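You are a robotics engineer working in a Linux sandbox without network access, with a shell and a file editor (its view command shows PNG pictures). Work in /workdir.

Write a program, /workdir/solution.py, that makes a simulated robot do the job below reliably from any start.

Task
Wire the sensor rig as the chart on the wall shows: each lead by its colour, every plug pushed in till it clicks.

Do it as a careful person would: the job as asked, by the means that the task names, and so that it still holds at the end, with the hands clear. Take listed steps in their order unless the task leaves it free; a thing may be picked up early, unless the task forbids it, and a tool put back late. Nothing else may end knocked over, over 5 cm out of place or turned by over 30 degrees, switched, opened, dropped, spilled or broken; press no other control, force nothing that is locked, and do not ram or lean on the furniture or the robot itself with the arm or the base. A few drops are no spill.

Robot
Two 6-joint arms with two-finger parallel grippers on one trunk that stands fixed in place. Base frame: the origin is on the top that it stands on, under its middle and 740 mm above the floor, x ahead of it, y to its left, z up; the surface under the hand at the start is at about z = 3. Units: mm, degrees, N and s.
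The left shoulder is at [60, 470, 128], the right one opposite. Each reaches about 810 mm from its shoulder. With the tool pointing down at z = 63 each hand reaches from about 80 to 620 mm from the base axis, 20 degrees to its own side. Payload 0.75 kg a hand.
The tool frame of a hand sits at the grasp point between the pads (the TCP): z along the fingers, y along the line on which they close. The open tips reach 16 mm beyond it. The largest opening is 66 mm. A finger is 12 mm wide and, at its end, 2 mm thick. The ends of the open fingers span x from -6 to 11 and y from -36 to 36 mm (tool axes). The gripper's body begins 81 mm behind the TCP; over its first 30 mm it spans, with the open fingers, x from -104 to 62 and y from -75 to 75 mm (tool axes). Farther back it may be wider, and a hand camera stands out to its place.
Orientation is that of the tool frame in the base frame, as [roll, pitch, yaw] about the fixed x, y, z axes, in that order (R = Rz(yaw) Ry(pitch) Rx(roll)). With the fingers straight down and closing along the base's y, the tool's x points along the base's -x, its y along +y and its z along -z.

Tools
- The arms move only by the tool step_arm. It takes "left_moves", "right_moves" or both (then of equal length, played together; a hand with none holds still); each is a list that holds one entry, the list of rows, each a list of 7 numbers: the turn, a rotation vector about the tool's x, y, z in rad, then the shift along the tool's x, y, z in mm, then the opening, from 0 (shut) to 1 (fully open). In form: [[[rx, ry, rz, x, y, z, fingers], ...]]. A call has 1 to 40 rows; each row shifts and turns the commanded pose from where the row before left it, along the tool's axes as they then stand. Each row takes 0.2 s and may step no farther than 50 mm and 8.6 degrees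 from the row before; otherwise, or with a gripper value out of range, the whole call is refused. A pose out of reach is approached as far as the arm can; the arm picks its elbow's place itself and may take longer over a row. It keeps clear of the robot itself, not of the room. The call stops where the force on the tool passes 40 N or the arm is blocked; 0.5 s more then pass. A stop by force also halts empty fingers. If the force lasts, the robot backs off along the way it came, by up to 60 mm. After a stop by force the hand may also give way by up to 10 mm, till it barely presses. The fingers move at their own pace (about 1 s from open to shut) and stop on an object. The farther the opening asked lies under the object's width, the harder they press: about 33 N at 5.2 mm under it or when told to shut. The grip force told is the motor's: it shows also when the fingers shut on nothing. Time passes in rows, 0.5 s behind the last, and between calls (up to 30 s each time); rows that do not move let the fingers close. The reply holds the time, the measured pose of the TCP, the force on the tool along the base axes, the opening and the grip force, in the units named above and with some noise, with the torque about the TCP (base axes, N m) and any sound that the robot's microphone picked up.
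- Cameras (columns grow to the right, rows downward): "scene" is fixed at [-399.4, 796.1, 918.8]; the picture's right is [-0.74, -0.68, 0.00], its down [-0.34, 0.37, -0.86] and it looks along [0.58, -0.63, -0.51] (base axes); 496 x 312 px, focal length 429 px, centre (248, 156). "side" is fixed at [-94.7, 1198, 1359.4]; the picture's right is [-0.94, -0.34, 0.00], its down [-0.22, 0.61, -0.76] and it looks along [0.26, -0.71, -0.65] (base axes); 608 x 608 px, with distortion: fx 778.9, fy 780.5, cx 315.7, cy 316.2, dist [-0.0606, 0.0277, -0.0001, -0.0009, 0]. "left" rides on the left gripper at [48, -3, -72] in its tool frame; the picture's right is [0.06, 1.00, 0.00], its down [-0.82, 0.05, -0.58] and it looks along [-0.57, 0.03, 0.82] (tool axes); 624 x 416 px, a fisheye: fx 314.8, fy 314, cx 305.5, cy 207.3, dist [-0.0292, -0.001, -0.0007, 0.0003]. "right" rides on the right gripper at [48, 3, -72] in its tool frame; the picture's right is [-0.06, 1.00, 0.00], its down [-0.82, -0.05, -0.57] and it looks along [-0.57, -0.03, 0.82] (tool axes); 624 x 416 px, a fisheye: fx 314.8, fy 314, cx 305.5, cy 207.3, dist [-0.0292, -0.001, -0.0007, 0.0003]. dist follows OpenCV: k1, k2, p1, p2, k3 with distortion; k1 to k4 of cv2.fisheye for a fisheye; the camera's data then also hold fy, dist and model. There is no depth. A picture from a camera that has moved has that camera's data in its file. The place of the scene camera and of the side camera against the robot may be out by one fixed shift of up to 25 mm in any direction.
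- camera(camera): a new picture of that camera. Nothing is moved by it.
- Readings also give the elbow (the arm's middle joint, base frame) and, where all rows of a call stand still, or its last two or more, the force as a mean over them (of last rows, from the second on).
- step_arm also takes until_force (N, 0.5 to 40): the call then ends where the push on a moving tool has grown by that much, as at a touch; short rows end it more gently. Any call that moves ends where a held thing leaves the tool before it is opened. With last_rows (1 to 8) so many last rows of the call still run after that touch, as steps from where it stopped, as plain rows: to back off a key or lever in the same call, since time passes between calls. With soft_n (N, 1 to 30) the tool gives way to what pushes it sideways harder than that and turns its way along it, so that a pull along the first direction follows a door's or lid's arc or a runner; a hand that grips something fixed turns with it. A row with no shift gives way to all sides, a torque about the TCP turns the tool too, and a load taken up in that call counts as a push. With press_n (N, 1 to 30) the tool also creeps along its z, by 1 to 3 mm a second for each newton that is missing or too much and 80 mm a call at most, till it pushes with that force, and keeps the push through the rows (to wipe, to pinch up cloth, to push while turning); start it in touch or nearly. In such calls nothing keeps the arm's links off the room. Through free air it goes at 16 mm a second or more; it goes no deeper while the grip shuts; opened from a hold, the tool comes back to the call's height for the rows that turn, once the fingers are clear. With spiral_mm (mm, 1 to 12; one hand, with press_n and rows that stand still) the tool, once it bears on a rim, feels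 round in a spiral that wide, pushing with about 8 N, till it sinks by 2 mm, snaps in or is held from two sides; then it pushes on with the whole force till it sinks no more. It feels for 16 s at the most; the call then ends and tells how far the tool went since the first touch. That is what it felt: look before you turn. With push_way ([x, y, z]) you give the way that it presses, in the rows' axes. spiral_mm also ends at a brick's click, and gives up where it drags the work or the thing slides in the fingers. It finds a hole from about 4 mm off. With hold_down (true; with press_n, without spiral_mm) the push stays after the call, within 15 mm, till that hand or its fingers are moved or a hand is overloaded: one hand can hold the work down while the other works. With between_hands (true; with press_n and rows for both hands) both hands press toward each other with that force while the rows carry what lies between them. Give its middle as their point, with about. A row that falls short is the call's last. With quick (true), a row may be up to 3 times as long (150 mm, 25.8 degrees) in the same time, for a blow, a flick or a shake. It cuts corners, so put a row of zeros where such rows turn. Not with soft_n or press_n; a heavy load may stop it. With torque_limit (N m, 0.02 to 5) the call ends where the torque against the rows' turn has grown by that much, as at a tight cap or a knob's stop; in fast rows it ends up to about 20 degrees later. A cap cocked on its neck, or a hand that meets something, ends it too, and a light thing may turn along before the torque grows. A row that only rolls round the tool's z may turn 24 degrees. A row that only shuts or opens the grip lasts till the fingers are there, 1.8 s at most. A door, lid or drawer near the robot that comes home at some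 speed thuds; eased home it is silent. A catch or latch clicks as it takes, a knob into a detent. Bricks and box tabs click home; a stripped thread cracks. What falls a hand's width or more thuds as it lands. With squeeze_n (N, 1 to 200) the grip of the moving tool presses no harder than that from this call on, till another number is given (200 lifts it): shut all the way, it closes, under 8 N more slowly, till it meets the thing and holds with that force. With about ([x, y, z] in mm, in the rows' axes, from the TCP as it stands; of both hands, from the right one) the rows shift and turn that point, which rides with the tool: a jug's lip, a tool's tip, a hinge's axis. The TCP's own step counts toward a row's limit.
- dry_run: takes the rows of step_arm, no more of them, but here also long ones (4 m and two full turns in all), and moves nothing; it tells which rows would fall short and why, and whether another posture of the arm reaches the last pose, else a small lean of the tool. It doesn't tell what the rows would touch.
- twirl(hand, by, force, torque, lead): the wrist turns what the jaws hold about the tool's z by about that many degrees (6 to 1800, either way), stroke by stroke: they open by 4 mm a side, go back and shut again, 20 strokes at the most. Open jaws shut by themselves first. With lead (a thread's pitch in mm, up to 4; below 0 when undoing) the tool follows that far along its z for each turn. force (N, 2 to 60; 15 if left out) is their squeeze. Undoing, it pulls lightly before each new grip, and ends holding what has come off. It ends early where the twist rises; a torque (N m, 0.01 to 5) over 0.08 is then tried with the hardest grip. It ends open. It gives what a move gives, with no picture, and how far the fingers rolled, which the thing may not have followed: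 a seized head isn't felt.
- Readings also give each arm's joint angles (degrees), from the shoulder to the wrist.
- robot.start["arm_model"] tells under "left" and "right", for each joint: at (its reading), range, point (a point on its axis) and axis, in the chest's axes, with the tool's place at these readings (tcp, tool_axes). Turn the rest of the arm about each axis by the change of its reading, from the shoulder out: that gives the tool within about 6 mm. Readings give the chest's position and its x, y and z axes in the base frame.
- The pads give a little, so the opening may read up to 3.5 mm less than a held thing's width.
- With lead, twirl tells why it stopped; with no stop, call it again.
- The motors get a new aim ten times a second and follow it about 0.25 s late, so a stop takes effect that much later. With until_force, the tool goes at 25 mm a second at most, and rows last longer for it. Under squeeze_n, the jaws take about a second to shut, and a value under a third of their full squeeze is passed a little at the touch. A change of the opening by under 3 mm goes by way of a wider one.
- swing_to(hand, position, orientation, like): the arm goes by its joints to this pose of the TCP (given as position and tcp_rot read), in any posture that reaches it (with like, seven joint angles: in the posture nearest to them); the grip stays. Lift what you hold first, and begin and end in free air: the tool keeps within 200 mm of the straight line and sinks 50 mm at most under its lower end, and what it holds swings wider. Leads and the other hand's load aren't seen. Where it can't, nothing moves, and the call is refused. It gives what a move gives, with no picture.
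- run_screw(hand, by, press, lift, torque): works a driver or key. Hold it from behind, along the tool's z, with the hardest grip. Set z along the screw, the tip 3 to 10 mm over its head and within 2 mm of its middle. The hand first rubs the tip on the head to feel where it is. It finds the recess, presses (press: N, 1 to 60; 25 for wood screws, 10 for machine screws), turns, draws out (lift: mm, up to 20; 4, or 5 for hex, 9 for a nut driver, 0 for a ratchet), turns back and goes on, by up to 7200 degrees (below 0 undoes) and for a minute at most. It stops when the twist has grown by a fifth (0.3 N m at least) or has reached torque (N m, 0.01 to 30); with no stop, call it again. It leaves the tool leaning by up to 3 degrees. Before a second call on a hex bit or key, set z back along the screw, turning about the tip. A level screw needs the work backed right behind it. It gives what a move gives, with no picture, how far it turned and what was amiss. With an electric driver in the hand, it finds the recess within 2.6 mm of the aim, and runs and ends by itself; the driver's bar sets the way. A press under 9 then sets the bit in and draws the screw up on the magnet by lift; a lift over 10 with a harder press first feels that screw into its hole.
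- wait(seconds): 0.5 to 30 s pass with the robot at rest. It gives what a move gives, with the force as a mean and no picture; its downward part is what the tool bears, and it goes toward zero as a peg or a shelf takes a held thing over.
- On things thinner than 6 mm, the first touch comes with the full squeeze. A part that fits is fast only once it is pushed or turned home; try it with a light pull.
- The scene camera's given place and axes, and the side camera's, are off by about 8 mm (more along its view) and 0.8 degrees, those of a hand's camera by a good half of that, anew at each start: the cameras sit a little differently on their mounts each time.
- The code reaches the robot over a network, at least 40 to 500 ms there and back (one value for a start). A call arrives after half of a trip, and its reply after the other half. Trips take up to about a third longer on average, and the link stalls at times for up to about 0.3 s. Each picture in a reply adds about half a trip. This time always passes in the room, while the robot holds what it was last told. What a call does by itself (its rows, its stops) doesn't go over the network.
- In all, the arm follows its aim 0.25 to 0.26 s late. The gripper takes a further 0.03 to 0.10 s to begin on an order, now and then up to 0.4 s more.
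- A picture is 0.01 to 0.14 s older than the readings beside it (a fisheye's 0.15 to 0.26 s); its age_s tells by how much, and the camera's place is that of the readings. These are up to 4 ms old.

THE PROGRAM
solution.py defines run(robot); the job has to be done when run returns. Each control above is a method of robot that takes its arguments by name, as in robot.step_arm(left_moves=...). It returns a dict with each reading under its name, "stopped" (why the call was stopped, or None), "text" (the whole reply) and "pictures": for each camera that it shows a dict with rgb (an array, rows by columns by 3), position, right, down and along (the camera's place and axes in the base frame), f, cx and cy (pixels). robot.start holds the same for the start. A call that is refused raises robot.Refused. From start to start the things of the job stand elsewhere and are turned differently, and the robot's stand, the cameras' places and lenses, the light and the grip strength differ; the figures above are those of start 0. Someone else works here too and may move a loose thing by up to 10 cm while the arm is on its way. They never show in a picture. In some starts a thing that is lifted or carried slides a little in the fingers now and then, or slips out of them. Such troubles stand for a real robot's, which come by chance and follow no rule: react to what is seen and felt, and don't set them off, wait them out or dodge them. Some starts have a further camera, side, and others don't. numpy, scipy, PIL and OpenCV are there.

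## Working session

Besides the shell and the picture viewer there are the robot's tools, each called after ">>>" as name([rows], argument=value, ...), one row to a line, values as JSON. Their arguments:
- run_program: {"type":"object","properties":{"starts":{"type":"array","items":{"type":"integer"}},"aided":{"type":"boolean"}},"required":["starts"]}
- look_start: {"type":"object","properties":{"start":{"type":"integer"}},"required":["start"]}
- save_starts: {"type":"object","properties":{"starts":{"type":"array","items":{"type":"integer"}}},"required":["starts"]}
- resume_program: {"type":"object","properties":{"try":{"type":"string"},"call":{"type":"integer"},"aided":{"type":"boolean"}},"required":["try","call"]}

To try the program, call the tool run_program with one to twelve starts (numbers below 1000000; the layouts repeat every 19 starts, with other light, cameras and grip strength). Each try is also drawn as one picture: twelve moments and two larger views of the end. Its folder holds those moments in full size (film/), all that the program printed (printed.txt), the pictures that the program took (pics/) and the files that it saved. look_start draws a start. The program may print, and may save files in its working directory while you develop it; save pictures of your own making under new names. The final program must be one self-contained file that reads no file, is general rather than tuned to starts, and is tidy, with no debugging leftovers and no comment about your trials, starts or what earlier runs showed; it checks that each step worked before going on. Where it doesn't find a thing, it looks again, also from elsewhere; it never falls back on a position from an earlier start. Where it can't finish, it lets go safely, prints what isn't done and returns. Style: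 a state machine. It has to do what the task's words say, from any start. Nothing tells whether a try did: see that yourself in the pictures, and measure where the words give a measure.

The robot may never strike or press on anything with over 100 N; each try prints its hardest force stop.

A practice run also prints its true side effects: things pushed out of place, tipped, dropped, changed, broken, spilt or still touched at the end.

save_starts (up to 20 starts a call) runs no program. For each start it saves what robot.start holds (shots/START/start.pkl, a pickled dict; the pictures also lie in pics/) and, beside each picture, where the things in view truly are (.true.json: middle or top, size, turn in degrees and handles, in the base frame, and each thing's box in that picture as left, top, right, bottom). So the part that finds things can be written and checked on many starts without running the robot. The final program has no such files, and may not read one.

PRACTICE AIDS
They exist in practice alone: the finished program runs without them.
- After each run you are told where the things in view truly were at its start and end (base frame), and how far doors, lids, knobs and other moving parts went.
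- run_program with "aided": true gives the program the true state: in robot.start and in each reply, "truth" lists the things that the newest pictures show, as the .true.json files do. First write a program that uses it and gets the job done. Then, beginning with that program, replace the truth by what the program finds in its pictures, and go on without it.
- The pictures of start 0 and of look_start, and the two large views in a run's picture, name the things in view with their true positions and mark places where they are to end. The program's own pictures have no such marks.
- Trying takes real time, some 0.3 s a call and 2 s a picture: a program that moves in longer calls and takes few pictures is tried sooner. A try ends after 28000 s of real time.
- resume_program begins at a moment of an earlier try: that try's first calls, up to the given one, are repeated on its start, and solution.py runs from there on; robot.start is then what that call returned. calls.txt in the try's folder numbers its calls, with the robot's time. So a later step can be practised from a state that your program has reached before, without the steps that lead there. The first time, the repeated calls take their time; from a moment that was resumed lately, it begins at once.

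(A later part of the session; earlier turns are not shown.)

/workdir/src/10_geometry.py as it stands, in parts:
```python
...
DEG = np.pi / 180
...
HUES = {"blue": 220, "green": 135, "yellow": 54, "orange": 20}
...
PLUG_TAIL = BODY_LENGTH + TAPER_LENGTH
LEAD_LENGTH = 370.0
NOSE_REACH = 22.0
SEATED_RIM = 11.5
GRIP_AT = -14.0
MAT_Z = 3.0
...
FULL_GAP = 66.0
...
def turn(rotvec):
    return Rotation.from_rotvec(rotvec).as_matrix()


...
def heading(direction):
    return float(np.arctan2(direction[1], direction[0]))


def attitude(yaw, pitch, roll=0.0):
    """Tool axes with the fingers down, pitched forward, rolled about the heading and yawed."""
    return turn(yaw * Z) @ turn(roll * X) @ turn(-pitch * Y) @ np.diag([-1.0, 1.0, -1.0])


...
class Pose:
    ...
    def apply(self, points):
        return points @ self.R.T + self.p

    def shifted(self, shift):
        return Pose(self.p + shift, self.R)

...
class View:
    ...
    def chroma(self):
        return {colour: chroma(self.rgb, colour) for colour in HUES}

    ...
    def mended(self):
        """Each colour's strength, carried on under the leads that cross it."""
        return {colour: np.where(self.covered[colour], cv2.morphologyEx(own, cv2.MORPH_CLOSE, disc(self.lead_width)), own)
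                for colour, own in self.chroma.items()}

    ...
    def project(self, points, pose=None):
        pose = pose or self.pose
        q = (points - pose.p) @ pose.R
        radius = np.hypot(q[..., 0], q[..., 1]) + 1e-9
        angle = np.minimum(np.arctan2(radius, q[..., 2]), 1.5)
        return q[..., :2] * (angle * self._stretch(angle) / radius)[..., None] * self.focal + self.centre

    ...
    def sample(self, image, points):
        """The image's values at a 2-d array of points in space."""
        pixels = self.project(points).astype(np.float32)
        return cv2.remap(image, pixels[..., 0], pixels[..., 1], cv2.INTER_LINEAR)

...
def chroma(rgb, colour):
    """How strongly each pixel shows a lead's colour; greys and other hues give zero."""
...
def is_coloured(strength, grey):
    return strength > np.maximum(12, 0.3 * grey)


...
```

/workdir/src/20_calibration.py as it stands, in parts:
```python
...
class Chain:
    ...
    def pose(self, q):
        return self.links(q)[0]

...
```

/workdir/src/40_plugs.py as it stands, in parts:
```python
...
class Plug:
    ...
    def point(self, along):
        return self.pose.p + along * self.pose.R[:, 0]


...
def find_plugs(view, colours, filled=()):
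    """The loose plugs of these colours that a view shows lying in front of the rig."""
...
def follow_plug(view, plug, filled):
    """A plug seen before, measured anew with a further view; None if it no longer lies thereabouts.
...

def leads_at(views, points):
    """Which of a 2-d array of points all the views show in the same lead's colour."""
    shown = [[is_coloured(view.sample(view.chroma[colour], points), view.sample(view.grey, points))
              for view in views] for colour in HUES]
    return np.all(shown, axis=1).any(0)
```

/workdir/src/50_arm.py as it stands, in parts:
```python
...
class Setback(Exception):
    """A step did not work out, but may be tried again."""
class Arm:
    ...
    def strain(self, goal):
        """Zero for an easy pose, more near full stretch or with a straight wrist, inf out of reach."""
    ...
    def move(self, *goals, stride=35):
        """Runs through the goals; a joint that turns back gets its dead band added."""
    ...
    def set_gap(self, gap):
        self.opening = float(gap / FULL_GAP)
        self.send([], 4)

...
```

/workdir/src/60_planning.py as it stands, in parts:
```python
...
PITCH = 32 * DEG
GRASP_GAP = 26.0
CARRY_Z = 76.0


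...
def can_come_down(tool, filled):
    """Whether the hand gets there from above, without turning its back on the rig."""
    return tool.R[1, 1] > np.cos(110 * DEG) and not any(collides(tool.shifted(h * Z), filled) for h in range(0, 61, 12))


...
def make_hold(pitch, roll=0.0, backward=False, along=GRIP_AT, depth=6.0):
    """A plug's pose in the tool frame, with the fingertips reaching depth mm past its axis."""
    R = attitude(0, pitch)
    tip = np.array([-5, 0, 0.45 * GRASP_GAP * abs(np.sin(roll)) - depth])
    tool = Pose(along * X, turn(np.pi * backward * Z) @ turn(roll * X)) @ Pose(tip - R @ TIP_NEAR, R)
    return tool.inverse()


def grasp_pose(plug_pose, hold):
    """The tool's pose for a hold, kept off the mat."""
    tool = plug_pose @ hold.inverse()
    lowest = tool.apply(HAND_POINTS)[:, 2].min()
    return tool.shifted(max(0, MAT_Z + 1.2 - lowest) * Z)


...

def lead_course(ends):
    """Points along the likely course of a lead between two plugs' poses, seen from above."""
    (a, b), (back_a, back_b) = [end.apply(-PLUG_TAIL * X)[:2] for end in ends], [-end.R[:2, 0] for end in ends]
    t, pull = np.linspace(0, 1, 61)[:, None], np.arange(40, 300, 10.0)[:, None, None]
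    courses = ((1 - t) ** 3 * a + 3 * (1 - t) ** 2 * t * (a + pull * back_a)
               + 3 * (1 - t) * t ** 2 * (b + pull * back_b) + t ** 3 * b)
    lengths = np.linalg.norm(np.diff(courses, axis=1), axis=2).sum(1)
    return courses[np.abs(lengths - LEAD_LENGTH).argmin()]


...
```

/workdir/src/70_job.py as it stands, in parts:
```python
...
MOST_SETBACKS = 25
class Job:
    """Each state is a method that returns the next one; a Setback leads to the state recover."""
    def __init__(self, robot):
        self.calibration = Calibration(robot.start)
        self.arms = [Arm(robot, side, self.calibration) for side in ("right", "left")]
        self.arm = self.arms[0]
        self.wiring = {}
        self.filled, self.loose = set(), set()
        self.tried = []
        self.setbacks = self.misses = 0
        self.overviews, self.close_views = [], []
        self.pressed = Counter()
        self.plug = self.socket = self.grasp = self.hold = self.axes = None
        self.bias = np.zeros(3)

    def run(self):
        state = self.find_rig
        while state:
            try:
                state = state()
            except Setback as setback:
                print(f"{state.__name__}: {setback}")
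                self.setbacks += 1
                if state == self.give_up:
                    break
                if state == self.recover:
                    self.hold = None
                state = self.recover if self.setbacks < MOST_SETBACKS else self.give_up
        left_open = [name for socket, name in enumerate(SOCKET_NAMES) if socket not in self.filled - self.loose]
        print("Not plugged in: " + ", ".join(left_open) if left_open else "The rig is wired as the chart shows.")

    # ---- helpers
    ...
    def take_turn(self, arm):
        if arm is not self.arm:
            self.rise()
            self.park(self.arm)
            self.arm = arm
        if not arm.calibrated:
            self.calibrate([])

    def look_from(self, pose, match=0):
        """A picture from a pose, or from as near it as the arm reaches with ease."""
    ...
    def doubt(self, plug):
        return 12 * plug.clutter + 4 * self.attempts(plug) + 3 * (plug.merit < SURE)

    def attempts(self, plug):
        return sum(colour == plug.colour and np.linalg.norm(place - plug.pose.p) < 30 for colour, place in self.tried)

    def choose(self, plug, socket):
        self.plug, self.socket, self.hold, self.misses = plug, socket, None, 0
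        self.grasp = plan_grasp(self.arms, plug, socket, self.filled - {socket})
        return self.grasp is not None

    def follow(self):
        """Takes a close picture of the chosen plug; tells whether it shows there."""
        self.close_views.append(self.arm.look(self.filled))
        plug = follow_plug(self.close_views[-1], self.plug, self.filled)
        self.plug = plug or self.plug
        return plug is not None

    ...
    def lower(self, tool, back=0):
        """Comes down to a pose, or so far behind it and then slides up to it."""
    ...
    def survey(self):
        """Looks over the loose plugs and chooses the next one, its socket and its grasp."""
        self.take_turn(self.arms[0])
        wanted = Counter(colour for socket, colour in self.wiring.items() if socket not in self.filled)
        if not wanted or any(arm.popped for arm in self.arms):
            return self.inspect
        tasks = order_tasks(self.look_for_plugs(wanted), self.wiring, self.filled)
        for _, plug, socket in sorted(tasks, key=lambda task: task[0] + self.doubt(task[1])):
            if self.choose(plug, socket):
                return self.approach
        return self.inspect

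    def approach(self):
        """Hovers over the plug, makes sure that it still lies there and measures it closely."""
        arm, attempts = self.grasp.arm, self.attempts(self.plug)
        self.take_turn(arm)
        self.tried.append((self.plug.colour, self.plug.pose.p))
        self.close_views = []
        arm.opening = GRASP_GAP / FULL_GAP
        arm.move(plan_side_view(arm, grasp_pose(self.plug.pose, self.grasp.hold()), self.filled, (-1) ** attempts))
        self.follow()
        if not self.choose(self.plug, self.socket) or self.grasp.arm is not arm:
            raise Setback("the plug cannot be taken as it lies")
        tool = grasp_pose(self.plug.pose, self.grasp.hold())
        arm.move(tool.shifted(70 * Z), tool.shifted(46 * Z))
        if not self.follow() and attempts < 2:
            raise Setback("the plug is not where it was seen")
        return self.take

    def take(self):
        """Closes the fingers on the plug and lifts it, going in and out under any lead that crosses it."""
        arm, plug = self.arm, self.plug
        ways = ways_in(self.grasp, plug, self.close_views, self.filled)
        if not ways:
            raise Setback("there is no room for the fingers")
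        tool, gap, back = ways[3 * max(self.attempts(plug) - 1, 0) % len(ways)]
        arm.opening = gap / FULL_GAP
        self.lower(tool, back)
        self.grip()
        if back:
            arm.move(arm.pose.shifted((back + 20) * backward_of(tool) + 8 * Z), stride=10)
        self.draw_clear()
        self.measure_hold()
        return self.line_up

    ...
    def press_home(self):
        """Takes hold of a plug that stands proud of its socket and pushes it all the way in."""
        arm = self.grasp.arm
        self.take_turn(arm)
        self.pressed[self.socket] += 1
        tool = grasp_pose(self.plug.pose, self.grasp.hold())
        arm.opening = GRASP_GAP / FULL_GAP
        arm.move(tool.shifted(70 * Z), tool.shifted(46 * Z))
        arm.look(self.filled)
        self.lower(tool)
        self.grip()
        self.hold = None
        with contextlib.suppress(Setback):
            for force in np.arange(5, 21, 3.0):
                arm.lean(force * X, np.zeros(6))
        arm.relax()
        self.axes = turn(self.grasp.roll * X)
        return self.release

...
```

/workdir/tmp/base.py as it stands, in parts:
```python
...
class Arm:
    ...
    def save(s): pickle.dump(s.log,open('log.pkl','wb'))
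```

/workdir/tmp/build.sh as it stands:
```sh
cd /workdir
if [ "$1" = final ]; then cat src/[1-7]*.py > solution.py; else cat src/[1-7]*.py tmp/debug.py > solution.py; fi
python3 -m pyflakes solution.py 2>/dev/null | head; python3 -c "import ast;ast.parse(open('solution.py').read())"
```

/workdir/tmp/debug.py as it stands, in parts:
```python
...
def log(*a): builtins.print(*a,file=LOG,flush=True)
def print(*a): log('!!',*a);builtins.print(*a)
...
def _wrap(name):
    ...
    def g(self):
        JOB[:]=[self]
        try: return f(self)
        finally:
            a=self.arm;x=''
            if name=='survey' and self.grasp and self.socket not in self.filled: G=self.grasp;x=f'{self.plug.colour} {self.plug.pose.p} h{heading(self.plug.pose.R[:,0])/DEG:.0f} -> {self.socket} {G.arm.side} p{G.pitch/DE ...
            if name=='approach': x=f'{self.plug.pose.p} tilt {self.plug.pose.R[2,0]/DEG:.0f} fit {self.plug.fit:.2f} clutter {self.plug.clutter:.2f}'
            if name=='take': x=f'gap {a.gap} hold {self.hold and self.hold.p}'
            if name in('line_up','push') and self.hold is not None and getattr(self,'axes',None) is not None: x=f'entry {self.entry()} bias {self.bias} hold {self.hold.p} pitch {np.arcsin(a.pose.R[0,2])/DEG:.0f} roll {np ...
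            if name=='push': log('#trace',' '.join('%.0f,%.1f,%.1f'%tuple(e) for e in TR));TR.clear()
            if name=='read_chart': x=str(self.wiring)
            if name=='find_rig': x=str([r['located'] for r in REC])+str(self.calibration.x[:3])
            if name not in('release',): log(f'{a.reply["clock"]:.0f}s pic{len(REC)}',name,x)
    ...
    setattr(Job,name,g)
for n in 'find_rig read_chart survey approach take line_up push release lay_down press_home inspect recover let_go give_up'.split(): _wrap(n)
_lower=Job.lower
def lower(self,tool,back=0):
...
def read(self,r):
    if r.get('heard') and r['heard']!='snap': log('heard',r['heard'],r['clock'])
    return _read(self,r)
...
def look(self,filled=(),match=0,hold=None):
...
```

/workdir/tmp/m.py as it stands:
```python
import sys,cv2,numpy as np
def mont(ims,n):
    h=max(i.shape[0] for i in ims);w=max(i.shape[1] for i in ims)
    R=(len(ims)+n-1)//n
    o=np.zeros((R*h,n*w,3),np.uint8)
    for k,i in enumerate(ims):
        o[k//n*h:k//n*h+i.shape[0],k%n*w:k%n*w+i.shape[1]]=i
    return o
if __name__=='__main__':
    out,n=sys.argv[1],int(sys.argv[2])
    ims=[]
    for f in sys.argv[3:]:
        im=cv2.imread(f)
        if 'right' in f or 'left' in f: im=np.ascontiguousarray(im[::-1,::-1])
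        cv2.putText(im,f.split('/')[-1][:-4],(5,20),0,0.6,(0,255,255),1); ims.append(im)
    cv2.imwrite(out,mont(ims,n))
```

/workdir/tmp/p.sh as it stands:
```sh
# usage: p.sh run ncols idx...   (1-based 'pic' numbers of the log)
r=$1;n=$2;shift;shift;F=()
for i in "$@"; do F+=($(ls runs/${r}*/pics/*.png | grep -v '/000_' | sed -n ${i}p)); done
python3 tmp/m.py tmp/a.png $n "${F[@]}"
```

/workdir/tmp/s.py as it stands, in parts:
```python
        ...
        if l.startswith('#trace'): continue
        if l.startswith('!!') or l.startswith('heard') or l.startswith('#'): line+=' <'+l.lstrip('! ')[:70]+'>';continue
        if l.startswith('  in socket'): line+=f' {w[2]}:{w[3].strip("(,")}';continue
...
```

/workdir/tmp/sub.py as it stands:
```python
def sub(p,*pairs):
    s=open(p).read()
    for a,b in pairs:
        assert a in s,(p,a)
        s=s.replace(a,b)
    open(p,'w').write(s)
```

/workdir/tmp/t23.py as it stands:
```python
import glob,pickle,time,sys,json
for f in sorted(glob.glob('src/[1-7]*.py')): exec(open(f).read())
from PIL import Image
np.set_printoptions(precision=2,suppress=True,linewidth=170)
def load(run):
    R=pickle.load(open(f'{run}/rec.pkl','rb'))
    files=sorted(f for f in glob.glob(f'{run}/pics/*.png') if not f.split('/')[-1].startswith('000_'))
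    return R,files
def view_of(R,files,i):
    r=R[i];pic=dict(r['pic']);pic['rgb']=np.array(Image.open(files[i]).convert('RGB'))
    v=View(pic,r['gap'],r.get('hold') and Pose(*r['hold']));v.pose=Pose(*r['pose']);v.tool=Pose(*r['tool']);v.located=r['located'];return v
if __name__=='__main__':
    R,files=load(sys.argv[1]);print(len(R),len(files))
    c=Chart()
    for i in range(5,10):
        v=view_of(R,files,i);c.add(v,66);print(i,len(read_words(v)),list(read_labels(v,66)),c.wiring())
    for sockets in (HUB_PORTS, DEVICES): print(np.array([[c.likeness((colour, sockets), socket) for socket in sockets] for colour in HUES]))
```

```bash
cd /workdir; sed -i "s/if l.startswith('!!') or/if l.startswith('#trace'): continue\n        if l.startswith('!!') or/" tmp/s.py; python3 tmp/s.py 019 | cut -c1-200 | awk '/^==/{n=0} n++<18'
```

```text
== runs/019_start25
 find_rig pic5 read_chart pic6
pic7 b(-102,87) h-30>2 r c0.0 f0.96 g14.1 P[9.3 -0.1 0.4]F18
pic12 b(-58,163) h-17>1 r c0.0 f0.96 g13.3 P[10.1 -0.7 1.6]F20
pic17 y(-185,14) h-0>0 r c0.9 f0.94 g13.9 P[10.4 -0.8 0.2]F16
pic22 y(-178,-62) h-51>3 r c0.0 f0.94 g13.0 P[10.8 -1. 1.2]F20
pic31 g(-114,-126) h-31>7 r c0.0 f0.94 g13.2 P[9.4 -0.1 2.2]F23
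pic36 g(-88,94) h73>4 r c0.0 f0.84 <# back 48 gap 26 err [-0.3 -2.3 -0.3]> g3.4 <take: the fingers closed to 3.4 mm, which is not a plug's width> recover let_go
pic40 o(-70,-72) h4>5 r c0.0 f0.94 g14.0 P[9.6 -0.3 2.5]F20
pic45 o(-64,-158) h2>6 r c0.2 f0.94 g13.2 P[10.7 -0.2 2.3]F26
pic50 g(-97,102) h87>4 r c0.0 f0.86 <# back 48 gap 26 err [-1.2 -2.4 -2.3]> g2.8 <take: the fingers closed to 2.8 mm, which is not a plug's width> recover let_go
pic53 g(-90,95) h79>4 r c0.0 f0.82 <# back 36 gap 26 err [-0.7 -2.9 -2. ]> g2.7 <take: the fingers closed to 2.7 mm, which is not a plug's width> recover let_go
pic56 g(-97,96) h82>4 r c0.0 f0.86 <# back 48 gap 22 err [ 0.5 -2.9 -0.5]> g2.5 <take: the fingers closed to 2.5 mm, which is not a plug's width> recover let_go
pic59 g(-112,97) h88>4 r c0.0 f0.85 <# back 24 gap 22 err [-0.3 -2.1 -1.5]> g3.2 <take: the fingers closed to 3.2 mm, which is not a plug's width> recover let_go
pic62 g(-120,102) h84>4 r c0.0 f0.85 <# back 36 gap 22 err [ 1.5 -2.2 -1.1]> g2.7 <take: the fingers closed to 2.7 mm, which is not a plug's width> recover let_go
pic65 g(-118,108) h85>4 r c0.0 f0.84 <# back 12 gap 22 err [ 1.7 -0.9 -0.6]> g13.2 P[9.7 -0.3 1.3]F20
pic69 survey 1:1.3 0:0.7 2:-0.0 4:-0.5 3:-1.6 4:-0.8 3:-3.1 5:-0.1 7:-0.3 6:0.2 2:-0.1 1:1.7 0:0.4 inspect press_home
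pic75 survey 1:0.9 0:0.4 2:-0.0 4:-0.4 3:-0.6 4:-0.5 3:-1.8 5:0.1 7:-0.6 6:0.3 2:-0.1 1:1.9 0:0.3 inspect <The rig is wired as the chart shows.>
== runs/019_start30
 find_rig pic5 read_chart pic8
pic10 o(-63,-170) h-18>5 r c0.0 f0.96 <# back 0 gap 26 err [ 1.5  3.  -0.6]> g13.3 P[10.1 -0.9 2.4]F18
pic16 g(-95,-23) h7>4 r c0.0 f0.94 g13.7 P[10.4 -0.6 3.2]F23
pic22 o(-91,-254) h-29>6 r c0.0 f0.94 g13.2 P[10.8 -1.4 3.8]F23
pic28 g(-76,-120) h-3>7 r c0.0 f0.93 g13.6 P[9.5 -0.1 4.9]F20
pic33 b(-68,120) h15>2 r c0.0 f0.96 g14.1 P[9.7 -1.1 2.9]F18
pic39 b(-91,204) h16>1 r c0.0 f0.93 g13.0 P[9.9 -0.5 0.7]F16
pic45 y(-208,82) h48>0 r c1.3 f0.94 g14.2 P[9.9 -1. 2.4]F20
pic50 y(-120,-40) h41>3 r p27 r0 b0 c0.8 f0.88 <# back 48 gap 26 err [-1.1 -0.8 -1.4]> g2.8 <take: the fingers closed to 2.8 mm, which is not a plug's width> recover let_go
pic53 y(-93,-37) h15>3 r c0.0 f0.78 g15.2 P[9. -0.2 0.9]F20
pic57 survey 1:0.7 0:0.3 2:-0.2 4:0.7 3:-1.8 4:-0.1 3:None 5:-1.2 7:-0.1 6:-0.1 inspect press_home
pic62 survey 1:0.7 0:0.4 2:-0.5 4:-0.9 3:-0.8 4:-0.4 3:None 5:-1.4 7:-0.4 6:0.0 inspect press_home
pic67 survey 1:0.8 0:0.5 2:-0.2 4:None 3:-0.9 4:-0.3 3:None 5:-0.7 7:-0.4 6:0.1 inspect <The rig is wired as the chart shows.>
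== runs/019_start32
 find_rig pic5 read_chart pic6
pic7 y(-167,49) h-0>3 r c0.0 f0.94 g14.2 P[10. -0.9 2.7]F20
pic12 b(-109,236) h25>2 r c0.0 f0.94 g13.8 P[9.4 -1.1 2.4]F18
pic17 y(-164,136) h52>0 r c1.0 f0.86 <# back 36 gap 26 err [-1.2  1.  -1. ]> g13.2 <push: no click with the nose 1 mm in> P[-46.8 -3. 18.6]F8 P[12.1 -1.9 0.5]F20
pic24 b(-58,38) h-39>1 r c0.0 f0.94 g13.1 P[10.2 -1.2 0.7]F16
pic29 g(-142,-18) h-21>4 r c0.0 f0.94 g13.8 P[9. -0.9 2.7]F20
pic34 g(-173,-119) h-54>7 r c0.0 f0.96 g13.2 P[10.1 -0.4 3.3]F26
pic39 o(-83,-156) h-1>5 r c0.0 f0.94 g13.8 P[9.2 -0.8 2.6]F20
pic44 o(-85,-242) h-23>6 r c0.0 f0.70 <# back 48 gap 26 err [-0.2  0.3 -1. ]> g13.0 P[10. -0.7 2.9]F23
pic48 survey 1:1.0 0:0.5 2:-1.8 4:-0.2 3:-0.0 4:-0.1 3:None 5:-0.0 7:0.5 6:0.3 inspect press_home
pic53 survey 1:1.6 0:0.5 2:-1.0 4:-0.5 3:0.1 4:-0.4 3:None 5:0.3 7:0.6 6:0.3 inspect <The rig is wired as the chart shows.>
== runs/019_start34
 find_rig pic5 read_chart pic7
pic9 g(-124,-102) h-21>7 r c0.0 f0.94 g14.1 P[10. -0.4 3.6]F20
pic15 g(-86,-6) h17>4 r c0.0 f0.94 g13.2 P[10.5 -0.5 1.6]F20
pic20 y(-194,88) h7>0 r c1.0 f0.94 g13.8 P[9.9 -1. -0.]F16
pic25 b(-43,74) h7>2 r c0.0 f0.94 g14.2 P[8.8 -0.4 0.3]F18
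pic30 b(-54,161) h5>1 r c0.0 f0.94 g13.1 P[10.4 -0.2 -0.1]F18
pic35 y(-132,-89) h-65>3 r c0.0 f0.85 g13.1 P[10.1 -0.4 0.4]F20
pic40 o(-138,-102) h-18>5 r c0.0 f0.93 g14.1 P[8.6 -0.4 2.2]F20
pic45 o(-189,-167) h-55>6 r c0.0 f0.94 <# back 36 gap 26 err [-0.9  1.  -1.9]> g13.3 P[9.9 -0.7 3.3]F23
pic49 survey 1:1.4 0:0.1 2:-1.1 4:-0.0 3:-0.2 4:0.3 3:None 5:0.1 7:0.6 6:0.7 2:-0.3 1:1.4 0:-0.1 inspect <The rig is wired as the chart shows.>
== runs/019_start35
 find_rig pic5 read_chart pic6
pic7 g(-136,-48) h-4>4 r c0.0 f0.94 g14.2 P[9.5 -0.2 3.1]F20
pic12 g(-141,-135) h-18>7 r c0.0 f0.94 g13.0 P[10.4 -0.4 2.5]F28
pic17 y(-164,127) h7>0 r c0.8 f0.82 g13.2 P[9.3 0.1 0.6]F16
pic23 y(-153,39) h-47>3 r c0.0 f0.93 g13.0 P[9.9 0.1 2.1]F20
pic29 o(-94,-82) h4>5 r c0.0 f0.93 g13.9 P[8.8 -0.7 2.4]F20
pic35 b(-42,81) h-18>2 r c0.0 f0.96 g13.9 P[9.1 -0. 1.4]F20
pic41 o(-86,-169) h4>6 r p27 r0 b0 c0.8 f0.96 g13.0 P[9.5 -0.7 2.9]F23
pic47 survey 1:None 0:0.0 2:-0.1 4:0.4 3:-0.3 4:0.4 3:-0.4 5:0.6 7:0.5 6:0.2 2:0.4 1:None 0:-0.3 inspect <inspect: a plug was not found> recover let_go
pic54 survey 1:None 0:0.2 2:-0.0 4:0.6 3:-0.3 4:0.1 3:None 5:0.5 7:0.3 6:0.1 2:0.3 1:None 0:-0.2 inspect <inspect: a plug was not found> recover let_go
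pic61 survey 1:None 0:0.2 2:-0.0 4:0.5 3:-0.4 4:0.2 3:-0.4 5:0.3 7:0.3 6:0.3 2:0.3 1:None 0:-0.1 inspect <inspect: a plug was not found> recover let_go
pic68 survey 1:None 0:0.3 2:-0.1 4:0.2 3:-0.5 4:0.2 3:-0.3 5:0.3 7:0.3 6:0.3 2:0.4 1:None 0:-0.0 inspect <inspect: a plug was not found> recover let_go
pic75 survey 1:None 0:0.0 2:0.3 4:0.6 3:-0.4 4:0.2 3:-0.5 5:0.3 7:0.6 6:0.2 2:0.3 1:None 0:0.2 inspect <inspect: a plug was not found> recover let_go
pic82 survey 1:None 0:0.1 2:-0.1 4:0.3 3:-0.2 4:0.1 3:-0.6 5:0.4 7:0.4 6:0.3 2:0.5 1:None 0:0.1 inspect <inspect: a plug was not found> recover let_go
pic89 survey 1:None 0:0.4 2:0.1 4:0.6 3:-0.4 4:0.3 3:-0.6 5:0.4 7:0.4 6:0.1 2:0.3 1:None 0:0.1 inspect <inspect: a plug was not found> recover let_go
pic96 survey 1:None 0:0.1 2:0.2 4:0.7 3:-0.4 4:0.3 3:-0.4 5:0.5 7:0.4 6:0.3 2:0.5 1:None 0:-0.2 inspect <inspect: a plug was not found> recover let_go
pic103 survey 1:None 0:0.2 2:-0.1 4:0.1 3:-0.4 4:0.4 3:-1.0 5:0.4 7:0.5 6:0.2 2:0.4 1:None 0:-0.1 inspect <inspect: a plug was not found> recover let_go
== runs/019_start36
 find_rig pic5 read_chart pic7
pic8 g(-74,-32) h-33>4 r c0.0 f0.95 g14.2 P[9.9 -0.5 3.1]F23
pic14 o(-56,-177) h-24>5 r c0.0 f0.96 g13.9 P[9. 0.1 4.2]F23
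pic20 o(-92,-256) h-30>6 r c0.0 f0.94 g13.2 P[9.6 -0.7 3.3]F23
pic26 g(-123,-104) h-28>7 r c0.0 f0.96 g13.1 P[10.1 0.3 3.4]F23
pic31 y(-153,32) h-29>3 r c0.0 f0.94 g13.8 P[8.9 -1.3 3.4]F20
pic37 y(-101,125) h18>0 r p37 r0 b0 c2.3 f0.94 g13.1 P[11. -2.5 2.]F20
pic43 b(-203,178) h-1>2 r c0.0 f0.94 g14.1 P[7.8 -0.1 1.1]F18
pic48 b(-200,263) h67>1 r c0.0 f0.93 <# back 0 gap 26 err [0.3 2.7 0.2]> g13.3 <push: no click with the nose 8 mm in> P[-52.5 1.7 18.8]F26 P[9.4 -0.6 2.3]F20
pic54 survey 1:1.4 0:0.6 2:-1.2 4:0.2 3:-0.3 4:0.2 3:0.5 5:0.3 7:0.5 6:0.4 inspect press_home
pic59 survey 1:1.3 0:0.7 2:-0.8 4:None 3:-0.0 4:0.5 3:0.3 5:-0.0 7:0.6 6:0.4 inspect <The rig is wired as the chart shows.>
== runs/019_start37
 find_rig pic5 read_chart pic6
pic7 y(-55,112) h3>0 r c2.0 f0.92 g13.8 P[9.7 -1.8 2.1]F18
pic13 y(-51,26) h-27>3 r c0.0 f0.96 g13.1 P[9.5 -1.1 2.2]F20
pic18 b(-91,158) h21>2 r c0.0 f0.94 g13.8 P[9.5 -0.3 3.4]F23
pic23 b(-122,240) h32>1 r c0.0 f0.94 g13.3 P[10.4 -0.2 0.5]F20
pic28 g(-87,-12) h5>4 r c0.0 f0.93 g13.8 P[9.7 -0.5 4.5]F23
pic33 g(-78,-99) h11>7 r c0.0 f0.94 g13.3 P[10.2 0.2 3.8]F28
pic38 o(-150,-146) h-25>5 r c0.0 f0.88 g14.0 P[9.7 -0.3 2.9]F20
pic43 o(-217,-195) h-69>6 r c0.0 f0.94 g13.0 P[10.6 -0.5 2.4]F26
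pic47 survey 1:1.3 0:0.4 2:0.1 4:0.3 3:-0.3 4:-0.0 3:None 5:0.1 7:0.3 6:-0.1 2:0.2 1:1.3 0:0.7 inspect <The rig is wired as the chart shows.>
```

```bash
cd /workdir && bash tmp/p.sh 019_start35 2 46 47 && cp tmp/a.png tmp/a1.png && bash tmp/p.sh 019_start25 2 36 37 38 39; sed -n '/pic36/,/pic40/p' runs/019_start25/log.txt | cut -c1-200;  sed -n '/pic41/,/pic51/p' runs/019_start35/log.txt | cut -c1-200 | head -12
```

```text
290s pic36 survey green [-88.1  93.6  10.5] h73 -> 4 right p32 r0 b0 c0.0
296s pic38 approach [-91.9  91.2  14.1] tilt -19 fit 0.84 clutter 0.00
# back 48 gap 26 err [-0.3 -2.3 -0.3]
318s pic38 take gap 3.4 hold None
!! take: the fingers closed to 3.4 mm, which is not a plug's width
320s pic38 recover 
323s pic38 let_go 
329s pic40 survey orange [-69.8 -72.3  10.7] h4 -> 5 right p32 r0 b0 c0.0
338s pic41 survey orange [ -86.5 -169.1   10.4] h4 -> 6 right p27 r0 b0 c0.8
343s pic43 approach [ -87.  -168.5   10.9] tilt -1 fit 0.96 clutter 0.00
354s pic44 take gap 13.0 hold [-10.6  -0.4  18.9]
366s pic45 line_up entry [-2.4  0.1  0.3] bias [0.2 0.2 0.2] hold [-10.6  -0.4  18.9] pitch 28 roll 0 F 20
#trace -29,-0.8,-2.4 -23,-0.2,-1.1 -19,0.5,-0.1 -16,0.9,-0.7 -11,0.5,-0.4 -8,-0.9,-0.2 -6,0.5,-0.5 -2,0.1,0.3 -0,0.0,0.3 2,-0.1,0.0
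380s pic45 push entry [ 9.5 -0.7  2.9] bias [0.2 0.2 0.2] hold [-10.6  -0.4  18.9] pitch 28 roll 0 F 23
391s pic47 survey 
  in socket 1 None
  in socket 0 (0.0, 0.96)
  in socket 2 (-0.1, 0.94)
  in socket 4 (0.4, 0.71)
  in socket 3 (-0.3, 0.94)
```

View /workdir/tmp/a1.png

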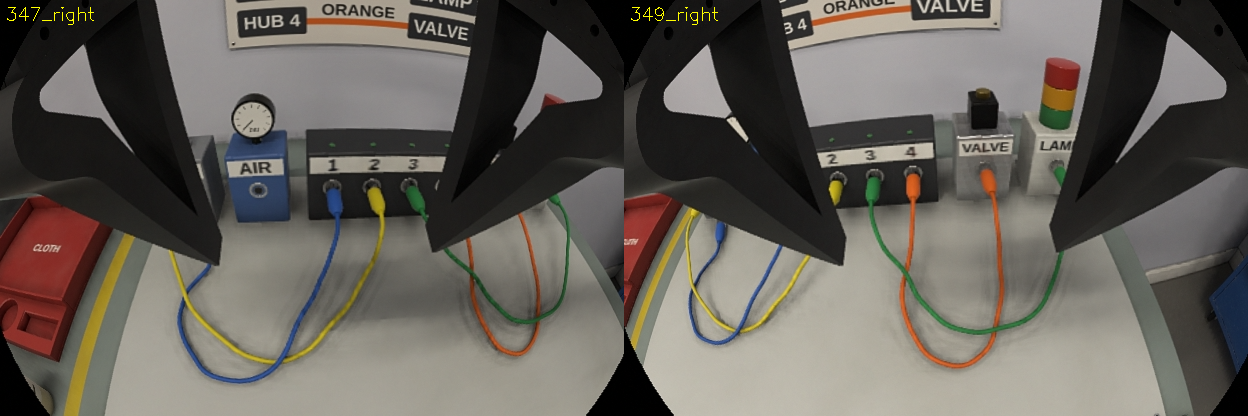

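View /workdir/tmp/a.png

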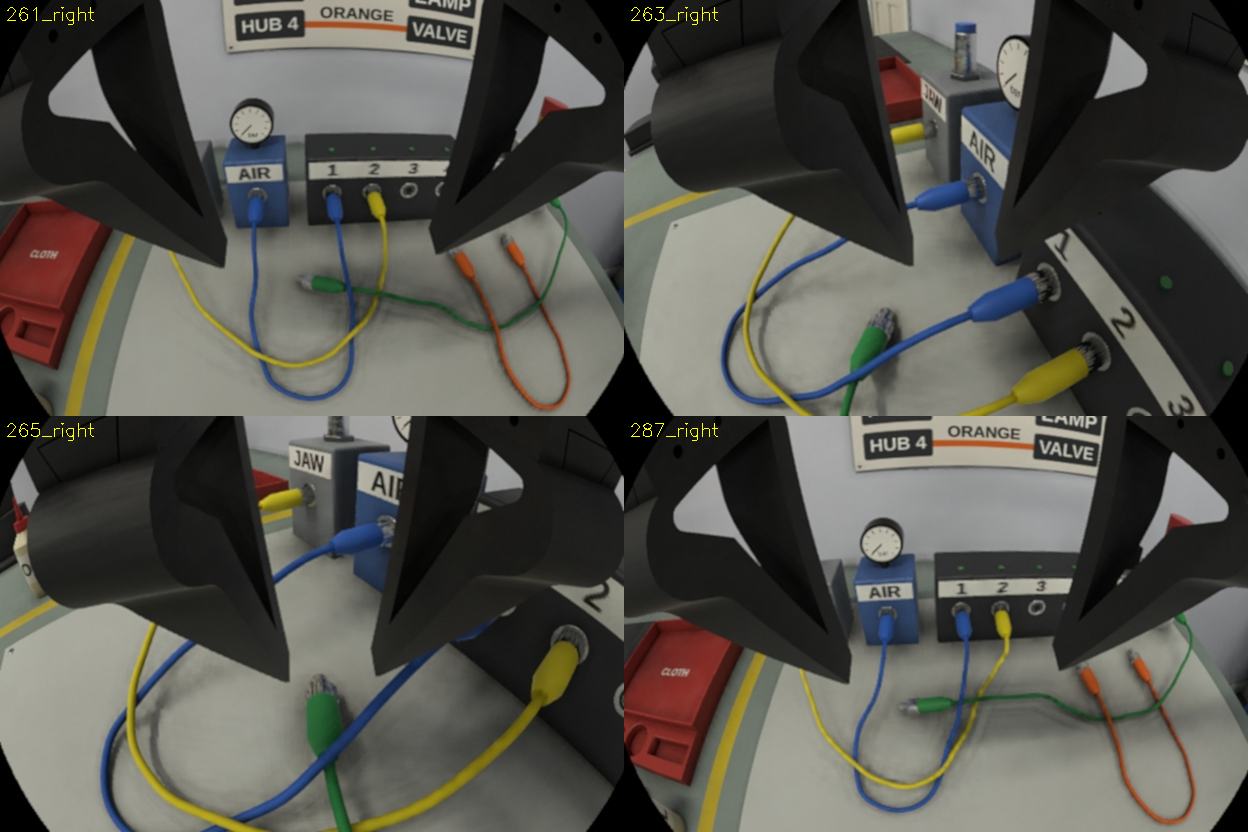

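```bash
cd /workdir && sed -n '264,288p' runs/019_start25/calls.txt | cut -c1-110; cp solution.py tmp/sol_019.py; cat > solution.py <<'E'
def run(robot):
    print(robot.start["right_position"], robot.start["right_tcp_rot"], robot.start["right_finger_gap"])
    for camera in ("right", "side"):
        robot.camera(camera=camera)
E
```

```text
264 345.2 s camera
265 347.0 s step_arm
266 348.8 s step_arm
267 349.8 s step_arm
268 350.8 s step_arm
269 350.9 s camera
270 352.1 s step_arm
271 353.1 s step_arm
272 354.1 s step_arm
273 355.1 s step_arm
274 356.1 s step_arm
275 357.1 s step_arm
276 358.1 s step_arm
277 359.1 s step_arm
278 360.2 s step_arm
279 361.4 s step_arm
280 362.6 s step_arm
281 363.8 s step_arm
282 365.0 s step_arm
283 366.2 s step_arm
284 367.3 s step_arm
285 368.5 s step_arm
286 370.1 s step_arm
287 372.1 s step_arm
288 373.9 s step_arm
```

```bash
cd /workdir && awk '$2>286 && $2<323' runs/019_start25/calls.txt | tr '\n' ';'
```

```text
223 286.6 s step_arm;224 290.0 s step_arm;225 290.1 s camera;226 293.7 s step_arm;227 293.8 s camera;228 295.8 s step_arm;229 295.8 s camera;230 299.3 s step_arm;231 300.3 s step_arm;232 301.3 s step_arm;233 302.3 s step_arm;234 303.3 s step_arm;235 304.2 s step_arm;236 305.2 s step_arm;237 306.2 s step_arm;238 307.2 s step_arm;239 308.2 s step_arm;240 309.2 s step_arm;241 310.2 s step_arm;242 311.1 s step_arm;243 312.1 s step_arm;244 318.3 s step_arm;245 319.7 s step_arm;246 321.4 s step_arm;
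```

>>> resume_program(try="019_start25", call=243)

```text
start 25: the program ran to its end; ended at 312 s after 2 calls; force stops 0; side effects: rig yellow lead is still touched; picture: runs/020_start25/film.png
truly, at the start (base frame, mm): yellow lead middle [168.0, -228.0, 6.0]; yellow plug middle [288.0, -186.0, 11.0], turned -90.0 degrees; yellow plug middle [288.0, -269.0, 11.0], turned -90.0 degrees; blue lead middle [288.0, -15.0, 6.0]; blue plug middle [412.0, -37.0, 11.0], turned -120.0 degrees; blue plug middle [371.0, -110.0, 11.0], turned -120.0 degrees; orange lead middle [285.0, -323.0, 7.0]; orange plug middle [401.0, -272.0, 11.0], turned -85.0 degrees; orange plug middle [408.0, -356.0, 11.0], turned -85.0 degrees; green lead middle [240.0, -265.0, 7.0]; green plug middle [361.0, -226.0, 11.0], turned -92.0 degrees; green plug middle [358.0, -311.0, 11.0], turned -92.0 degrees; small oiler middle [210.0, 180.0, 59.0], turned -90.0 degrees; marking blue tin middle [210.0, 255.0, 16.0], turned -90.0 degrees; red caddy middle [400.0, 290.0, 15.0], turned -90.0 degrees; orange oilstone middle [200.0, 338.0, 13.0], turned 0.0 degrees
truly, at the end (base frame, mm): yellow lead middle [362.0, -56.0, 30.0]; yellow plug middle [461.0, 40.0, 53.0], turned -89.0 degrees; yellow plug middle [461.0, -176.0, 53.0], turned -93.0 degrees; blue lead middle [350.0, -75.0, 25.0]; blue plug middle [461.0, -50.0, 53.0], turned -89.0 degrees; blue plug middle [461.0, -132.0, 53.0], turned -90.0 degrees; orange lead middle [286.0, -316.0, 7.0]; orange plug middle [402.0, -270.0, 11.0], turned -90.0 degrees; orange plug middle [408.0, -355.0, 11.0], turned -89.0 degrees; green lead middle [372.0, -287.0, 25.0]; green plug middle [393.0, -81.0, 16.0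], turned 4.0 degrees; green plug middle [460.0, -440.0, 54.0], turned -91.0 degrees; black loupe middle [210.0, 410.0, 20.0], turned -90.0 degrees; orange oilstone middle [200.0, 338.0, 13.0], turned 0.0 degrees; red caddy middle [400.0, 290.0, 15.0], turned -90.0 degrees; marking blue tin middle [210.0, 255.0, 16.0], turned -90.0 degrees
[377.7, -123.9, 35.0] [-179.4, 13.6, -119.7] 26.0
```

```bash
cd /workdir && cp tmp/sol_019.py solution.py; ls runs/020_start25/pics/*.png | tail -3; python3 - <<'E'
from PIL import Image
import glob
f=sorted(glob.glob('runs/020_start25/pics/*_right.png'))[-1];g=sorted(glob.glob('runs/020_start25/pics/*_side.png'))[-1]
a=Image.open(f).rotate(180);b=Image.open(g).crop((190,190,398,398)).resize((416,416),Image.LANCZOS)
c=Image.new('RGB',(1040,416));c.paste(a,(0,0));c.paste(b,(624,0));c.save('tmp/a.png')
E
```

```text
runs/020_start25/pics/282_right.png
runs/020_start25/pics/283_side.png
```

View /workdir/tmp/a.png

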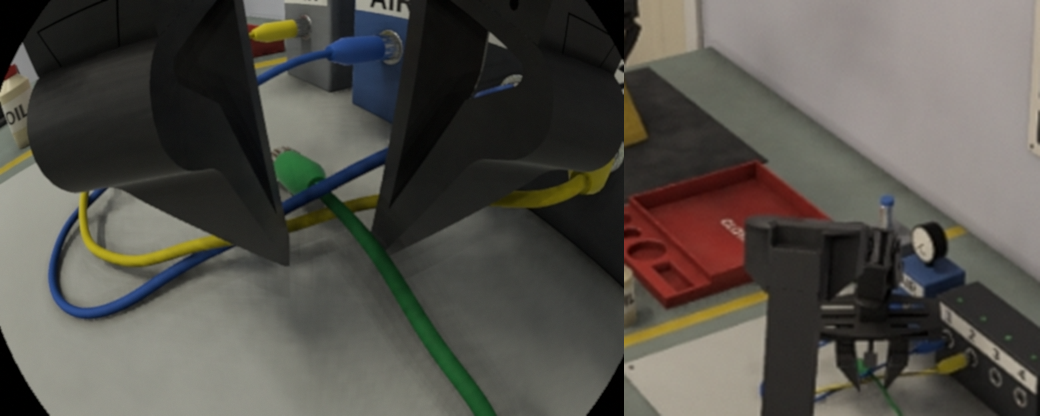

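```bash
cd /workdir && bash tmp/p.sh 019_start35 3 17 22 28 34 37 40; python3 -c "
from PIL import Image
a=Image.open('tmp/a.png');a.resize((a.width*3//4,a.height*3//4),Image.LANCZOS).save('tmp/a.png')"
```

```text
(no output)
```

View /workdir/tmp/a.png

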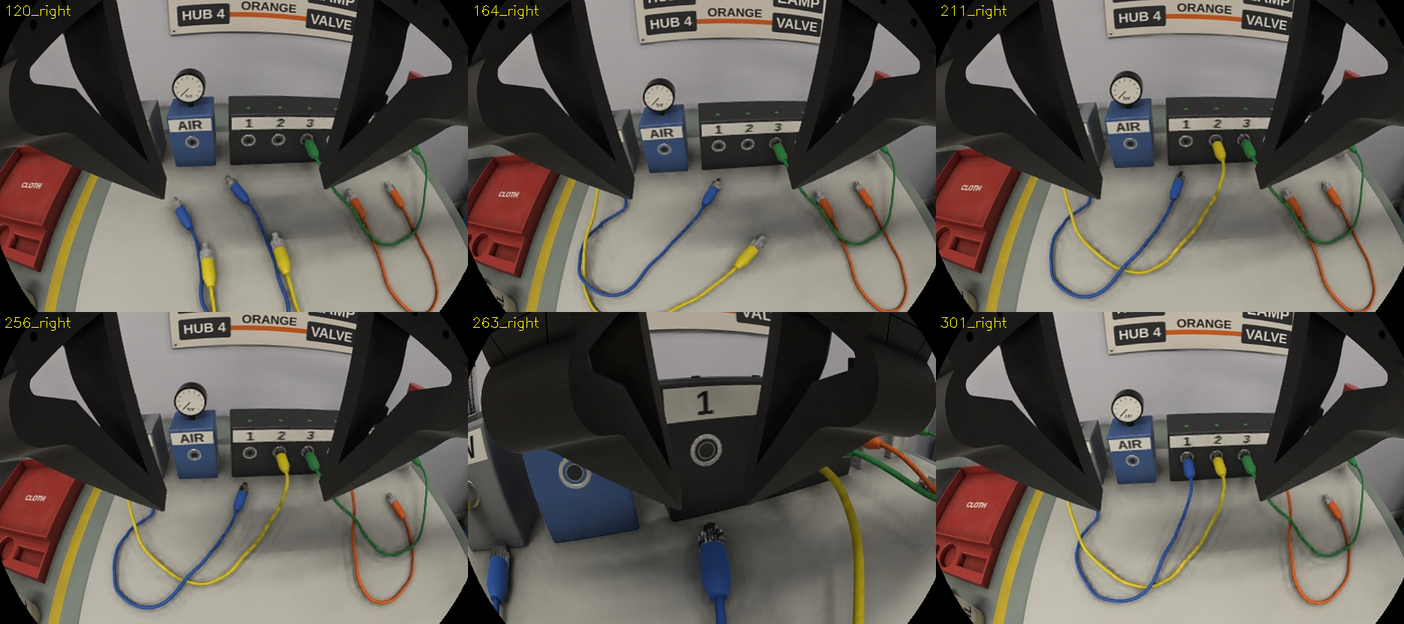

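```bash
cd /workdir && grep -h -B2 -A1 "no click" runs/019_*/log.txt | cut -c1-260; python3 - <<'E'
exec(open('tmp/sub.py').read())
sub('src/10_geometry.py',('LEAD_LENGTH = 370.0\n','LEAD_LENGTH, LEAD_RADIUS = 370.0, 2.5\n'))
sub('src/40_plugs.py',('''def leads_at(views, points):
    """Which of a 2-d array of points all the views show in the same lead's colour."""
    shown = [[is_coloured(view.sample(view.chroma[colour], points), view.sample(view.grey, points))
              for view in views] for colour in HUES]
    return np.all(shown, axis=1).any(0)
''','''def leads_at(views, points, colours=HUES):
    """Which of a 2-d array of points all the views show in the same lead's colour."""
    shown = [[is_coloured(view.sample(view.chroma[colour], points), view.sample(view.grey, points))
              for view in views] for colour in colours]
    return np.all(shown, axis=1).any(0)


def trace_lead(views, plug):
    """Poses on the first 100 mm of a plug's lead where the views show it, level and with x towards the plug.

    That stretch is taken to be two arcs, each with its own bend sideways and upward.
    """
    bends = np.array(list(itertools.product(np.arange(-9, 9.1, 0.5), range(-10, 11), range(-2, 3), range(-2, 3))))
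    turned = np.cumsum(np.repeat(bends.reshape(-1, 2, 2) * DEG, 10, axis=2), axis=2)
    yaw, slope = heading(-plug.pose.R[:, 0]) + turned[:, 0], -np.arcsin(plug.pose.R[2, 0]) + turned[:, 1]
    steps = 5 * np.stack([np.cos(slope) * np.cos(yaw), np.cos(slope) * np.sin(yaw), np.sin(slope)], -1)
    courses = plug.point(-PLUG_TAIL) + np.cumsum(steps, axis=1)
    courses[..., 2] = np.maximum(courses[..., 2], MAT_Z + LEAD_RADIUS)
    strength = np.min([view.sample(cv2.GaussianBlur(view.mended[plug.colour], (0, 0), 2), courses) for view in views], axis=0)
    best = np.sqrt(strength).sum(1).argmax()
    shown = leads_at(views, courses[best, None], [plug.colour])[0]
    return [Pose(point, turn((angle + np.pi) * Z)) for point, angle in zip(courses[best, shown], yaw[best, shown])]
'''))
sub('src/60_planning.py',('GRASP_GAP = 26.0\n','GRASP_GAP = 26.0\nPINCH_GAP = 32.0\n'),
('def lead_course(','''def plan_pull(arms, plug, views, filled):
    """An arm, a pose for pinching the plug's lead clear of the others, and the shift that draws the plug there."""
    others = [colour for colour in HUES if colour != plug.colour]
    column = np.array([[(x, y, z) for x in range(-12, 13, 4) for y in range(-20, 21, 4)] for z in range(5, 56, 5)])
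    options = []
    for place in trace_lead(views, plug):
        ground = Pose(place.p * (X + Y), place.R)
        shift = (place.p - plug.point(GRIP_AT)) * (X + Y) - max(0, place.p[0] + 80) * X
        crossed = [leads_at(views, ground.apply(column) + share * shift, others).mean() for share in (0, 0.33, 0.67, 1)]
        cost = 200 * crossed[0] + 20 * sum(crossed) + abs(np.linalg.norm(shift) - 60) / 40
        options += [(cost + abs(pitch - 10) / 40 + 8 * (not arm.calibrated), arm, place, pitch, backward, shift)
                    for arm in arms for pitch in (10, 30, -10) for backward in (False, True)]
    for _, arm, place, pitch, backward, shift in sorted(options, key=lambda option: option[0]):
        tool = grasp_pose(place, make_hold(pitch * DEG, backward=backward, along=0, depth=10))
        if all(can_come_down(pose, filled) and np.isfinite(arm.strain(pose)) for pose in (tool, tool.shifted(shift))):
            return arm, tool, shift
    raise Setback("there is no room to take the plug or its lead")


def lead_course('''))
sub('src/70_job.py',('''        for _, plug, socket in sorted(tasks, key=lambda task: task[0] + self.doubt(task[1])):
            if self.choose(plug, socket):
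                return self.approach
        return self.inspect
''','''        if not tasks:
            return self.inspect
        _, plug, socket = min(tasks, key=lambda task: task[0] + self.doubt(task[1]))
        self.retries = self.attempts(plug)
        self.tried.append((plug.colour, plug.pose.p))
        return self.approach if self.choose(plug, socket) and self.retries % 3 != 1 else self.pull_out

    def pull_out(self):
        """Draws a plug that is hemmed in into the open by its lead."""
        self.close_views = []
        for aside in (40, -40):
            self.follow(self.look_from(Pose(self.plug.point(-PLUG_TAIL) + (-75, aside, 135), attitude(0, 15 * DEG))))
        arm, tool, shift = plan_pull(self.arms, self.plug, self.close_views, self.filled)
        self.take_turn(arm)
        arm.opening = PINCH_GAP / FULL_GAP
        arm.move(tool.shifted(80 * Z))
        self.lower(tool)
        arm.set_gap(0)
        if not 1.2 < arm.gap < 6:
            raise Setback(f"the fingers closed to {arm.gap} mm, which is not a lead's width")
        arm.move(arm.pose.shifted(shift + 4 * Z), stride=6)
        self.setbacks += 1
        return self.let_go
'''),
('''        arm, attempts = self.grasp.arm, self.attempts(self.plug)
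        self.take_turn(arm)
        self.tried.append((self.plug.colour, self.plug.pose.p))
''','''        arm = self.grasp.arm
        self.take_turn(arm)
'''),
('''(-1) ** attempts))
        self.follow()
''','''(-1) ** self.retries))
        self.follow(arm.look(self.filled))
'''),
('if not self.follow() and attempts < 2:','if not self.follow(arm.look(self.filled)) and self.retries < 2:'),
('''    def follow(self):
        """Takes a close picture of the chosen plug; tells whether it shows there."""
        self.close_views.append(self.arm.look(self.filled))
        plug = follow_plug(self.close_views[-1], self.plug, self.filled)
''','''    def follow(self, view):
        """Measures the chosen plug anew in a close view; tells whether it shows there."""
        self.close_views.append(view)
        plug = follow_plug(view, self.plug, self.filled)
'''),
('ways[3 * max(self.attempts(plug) - 1, 0) % len(ways)]','ways[self.retries // 2 * 3 % len(ways)]'),
('self.setbacks = self.misses = 0','self.setbacks = self.retries = self.misses = 0'),
('''                if state == self.recover:
                    self.hold = None
                state = self.recover if self.setbacks < MOST_SETBACKS else self.give_up
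''','''                if state == self.recover:
                    self.hold = None
                state = self.recover if self.setbacks < MOST_SETBACKS else self.give_up
'''),
('''        self.hold = None
        self.setbacks += 1
        self.arm.set_gap(GRASP_GAP)
        return self.survey if self.setbacks < MOST_SETBACKS else self.give_up
''','''        self.hold = None
        self.setbacks += 1
        return self.let_go
'''),
('''        self.take_turn(self.arms[0])
        wanted =''','''        if self.setbacks >= MOST_SETBACKS:
            return self.give_up
        self.take_turn(self.arms[0])
        wanted ='''))
sub('tmp/debug.py',('survey approach','survey pull_out approach'),
("if name=='survey' and self.grasp and","if name=='survey' and not self.grasp and self.plug: x=f'{self.plug.colour} {self.plug.pose.p} h0 -> {self.socket} none no grasp'\n            if name=='survey' and self.grasp and"),
('_lower=Job.lower','''_pp=plan_pull
def plan_pull(arms,plug,views,filled):
    r=_pp(arms,plug,views,filled);log('# pull',r[0].side,r[1].p.round(),r[2].round());return r
_lower=Job.lower'''))
E
cat > tmp/t36.py <<'E'
exec(open('tmp/t23.py').read().split("if __name__")[0])
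tiles=[]
for run,col,n,ks in (('019_start25','green',36,(36,37)),('019_start30','yellow',50,(50,51)),('019_start32','orange',44,(44,45))):
    R,files=load('runs/'+run);F=R[n-1]['filled']
    p=find_plugs(view_of(R,files,n-1),[col],F)[0];vs=[view_of(R,files,k) for k in ks]
    for v in vs: p=follow_plug(v,p,F) or p
    vs=[view_of(R,files,n-1),vs[0]]
    t=time.time();c=trace_lead(vs,p);print(time.time()-t,np.array([q.p for q in c])[::3].round().tolist())
    row=[]
    for v in vs:
        im=np.clip(v.rgb,0,255).astype(np.uint8).copy()
        for q in c: cv2.circle(im,tuple(v.project(q.p).round().astype(int).tolist()),1,(255,0,255),-1)
        row.append(im[::-1,::-1][176:])
    tiles.append(np.hstack(row))
Image.fromarray(np.vstack(tiles)).save('tmp/a.png')
E
python3 tmp/t36.py
```

```text
146s pic20 take gap 13.2 hold [-12.2  -0.4  24.3]
159s pic21 line_up entry [-3.1 -0.1 -0.2] bias [-0.1 -0.2 -1.1] hold [-12.5  -0.6  24.9] pitch 30 roll 14 F 18
!! push: no click with the nose 1 mm in
#trace -28,-0.4,4.0 -24,0.4,8.0 -19,0.9,7.4 -15,0.5,3.6 -10,0.5,1.9 -8,-0.0,1.2 -5,0.7,0.6 -3,-0.1,-0.2 0,0.6,0.1 1,1.3,-0.8
--
446s pic51 take gap 13.3 hold [-12.7   0.2  21. ]
462s pic52 line_up entry [-0.5  0.6 -0.1] bias [0.1 0.4 0.4] hold [-12.8   0.4  21.8] pitch 31 roll 0 F 18
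!! push: no click with the nose 8 mm in
#trace -29,-0.2,-2.6 -22,-0.2,-2.2 -14,-0.3,2.3 -14,-0.2,2.1 -14,2.1,-1.8 -9,-0.1,-1.2 -6,-0.5,-0.6 -5,-0.2,-1.0 -3,1.0,0.6 -1,0.6,-0.1 -0,0.6,-0.2 1,1.4,0.0
0.16693782806396484 [[-113.0, 56.0, 28.0], [-119.0, 44.0, 33.0]]
0.12446069717407227 [[-150.0, -63.0, 14.0]]
0.13339948654174805 [[-121.0, -228.0, 11.0], [-134.0, -221.0, 10.0]]
```

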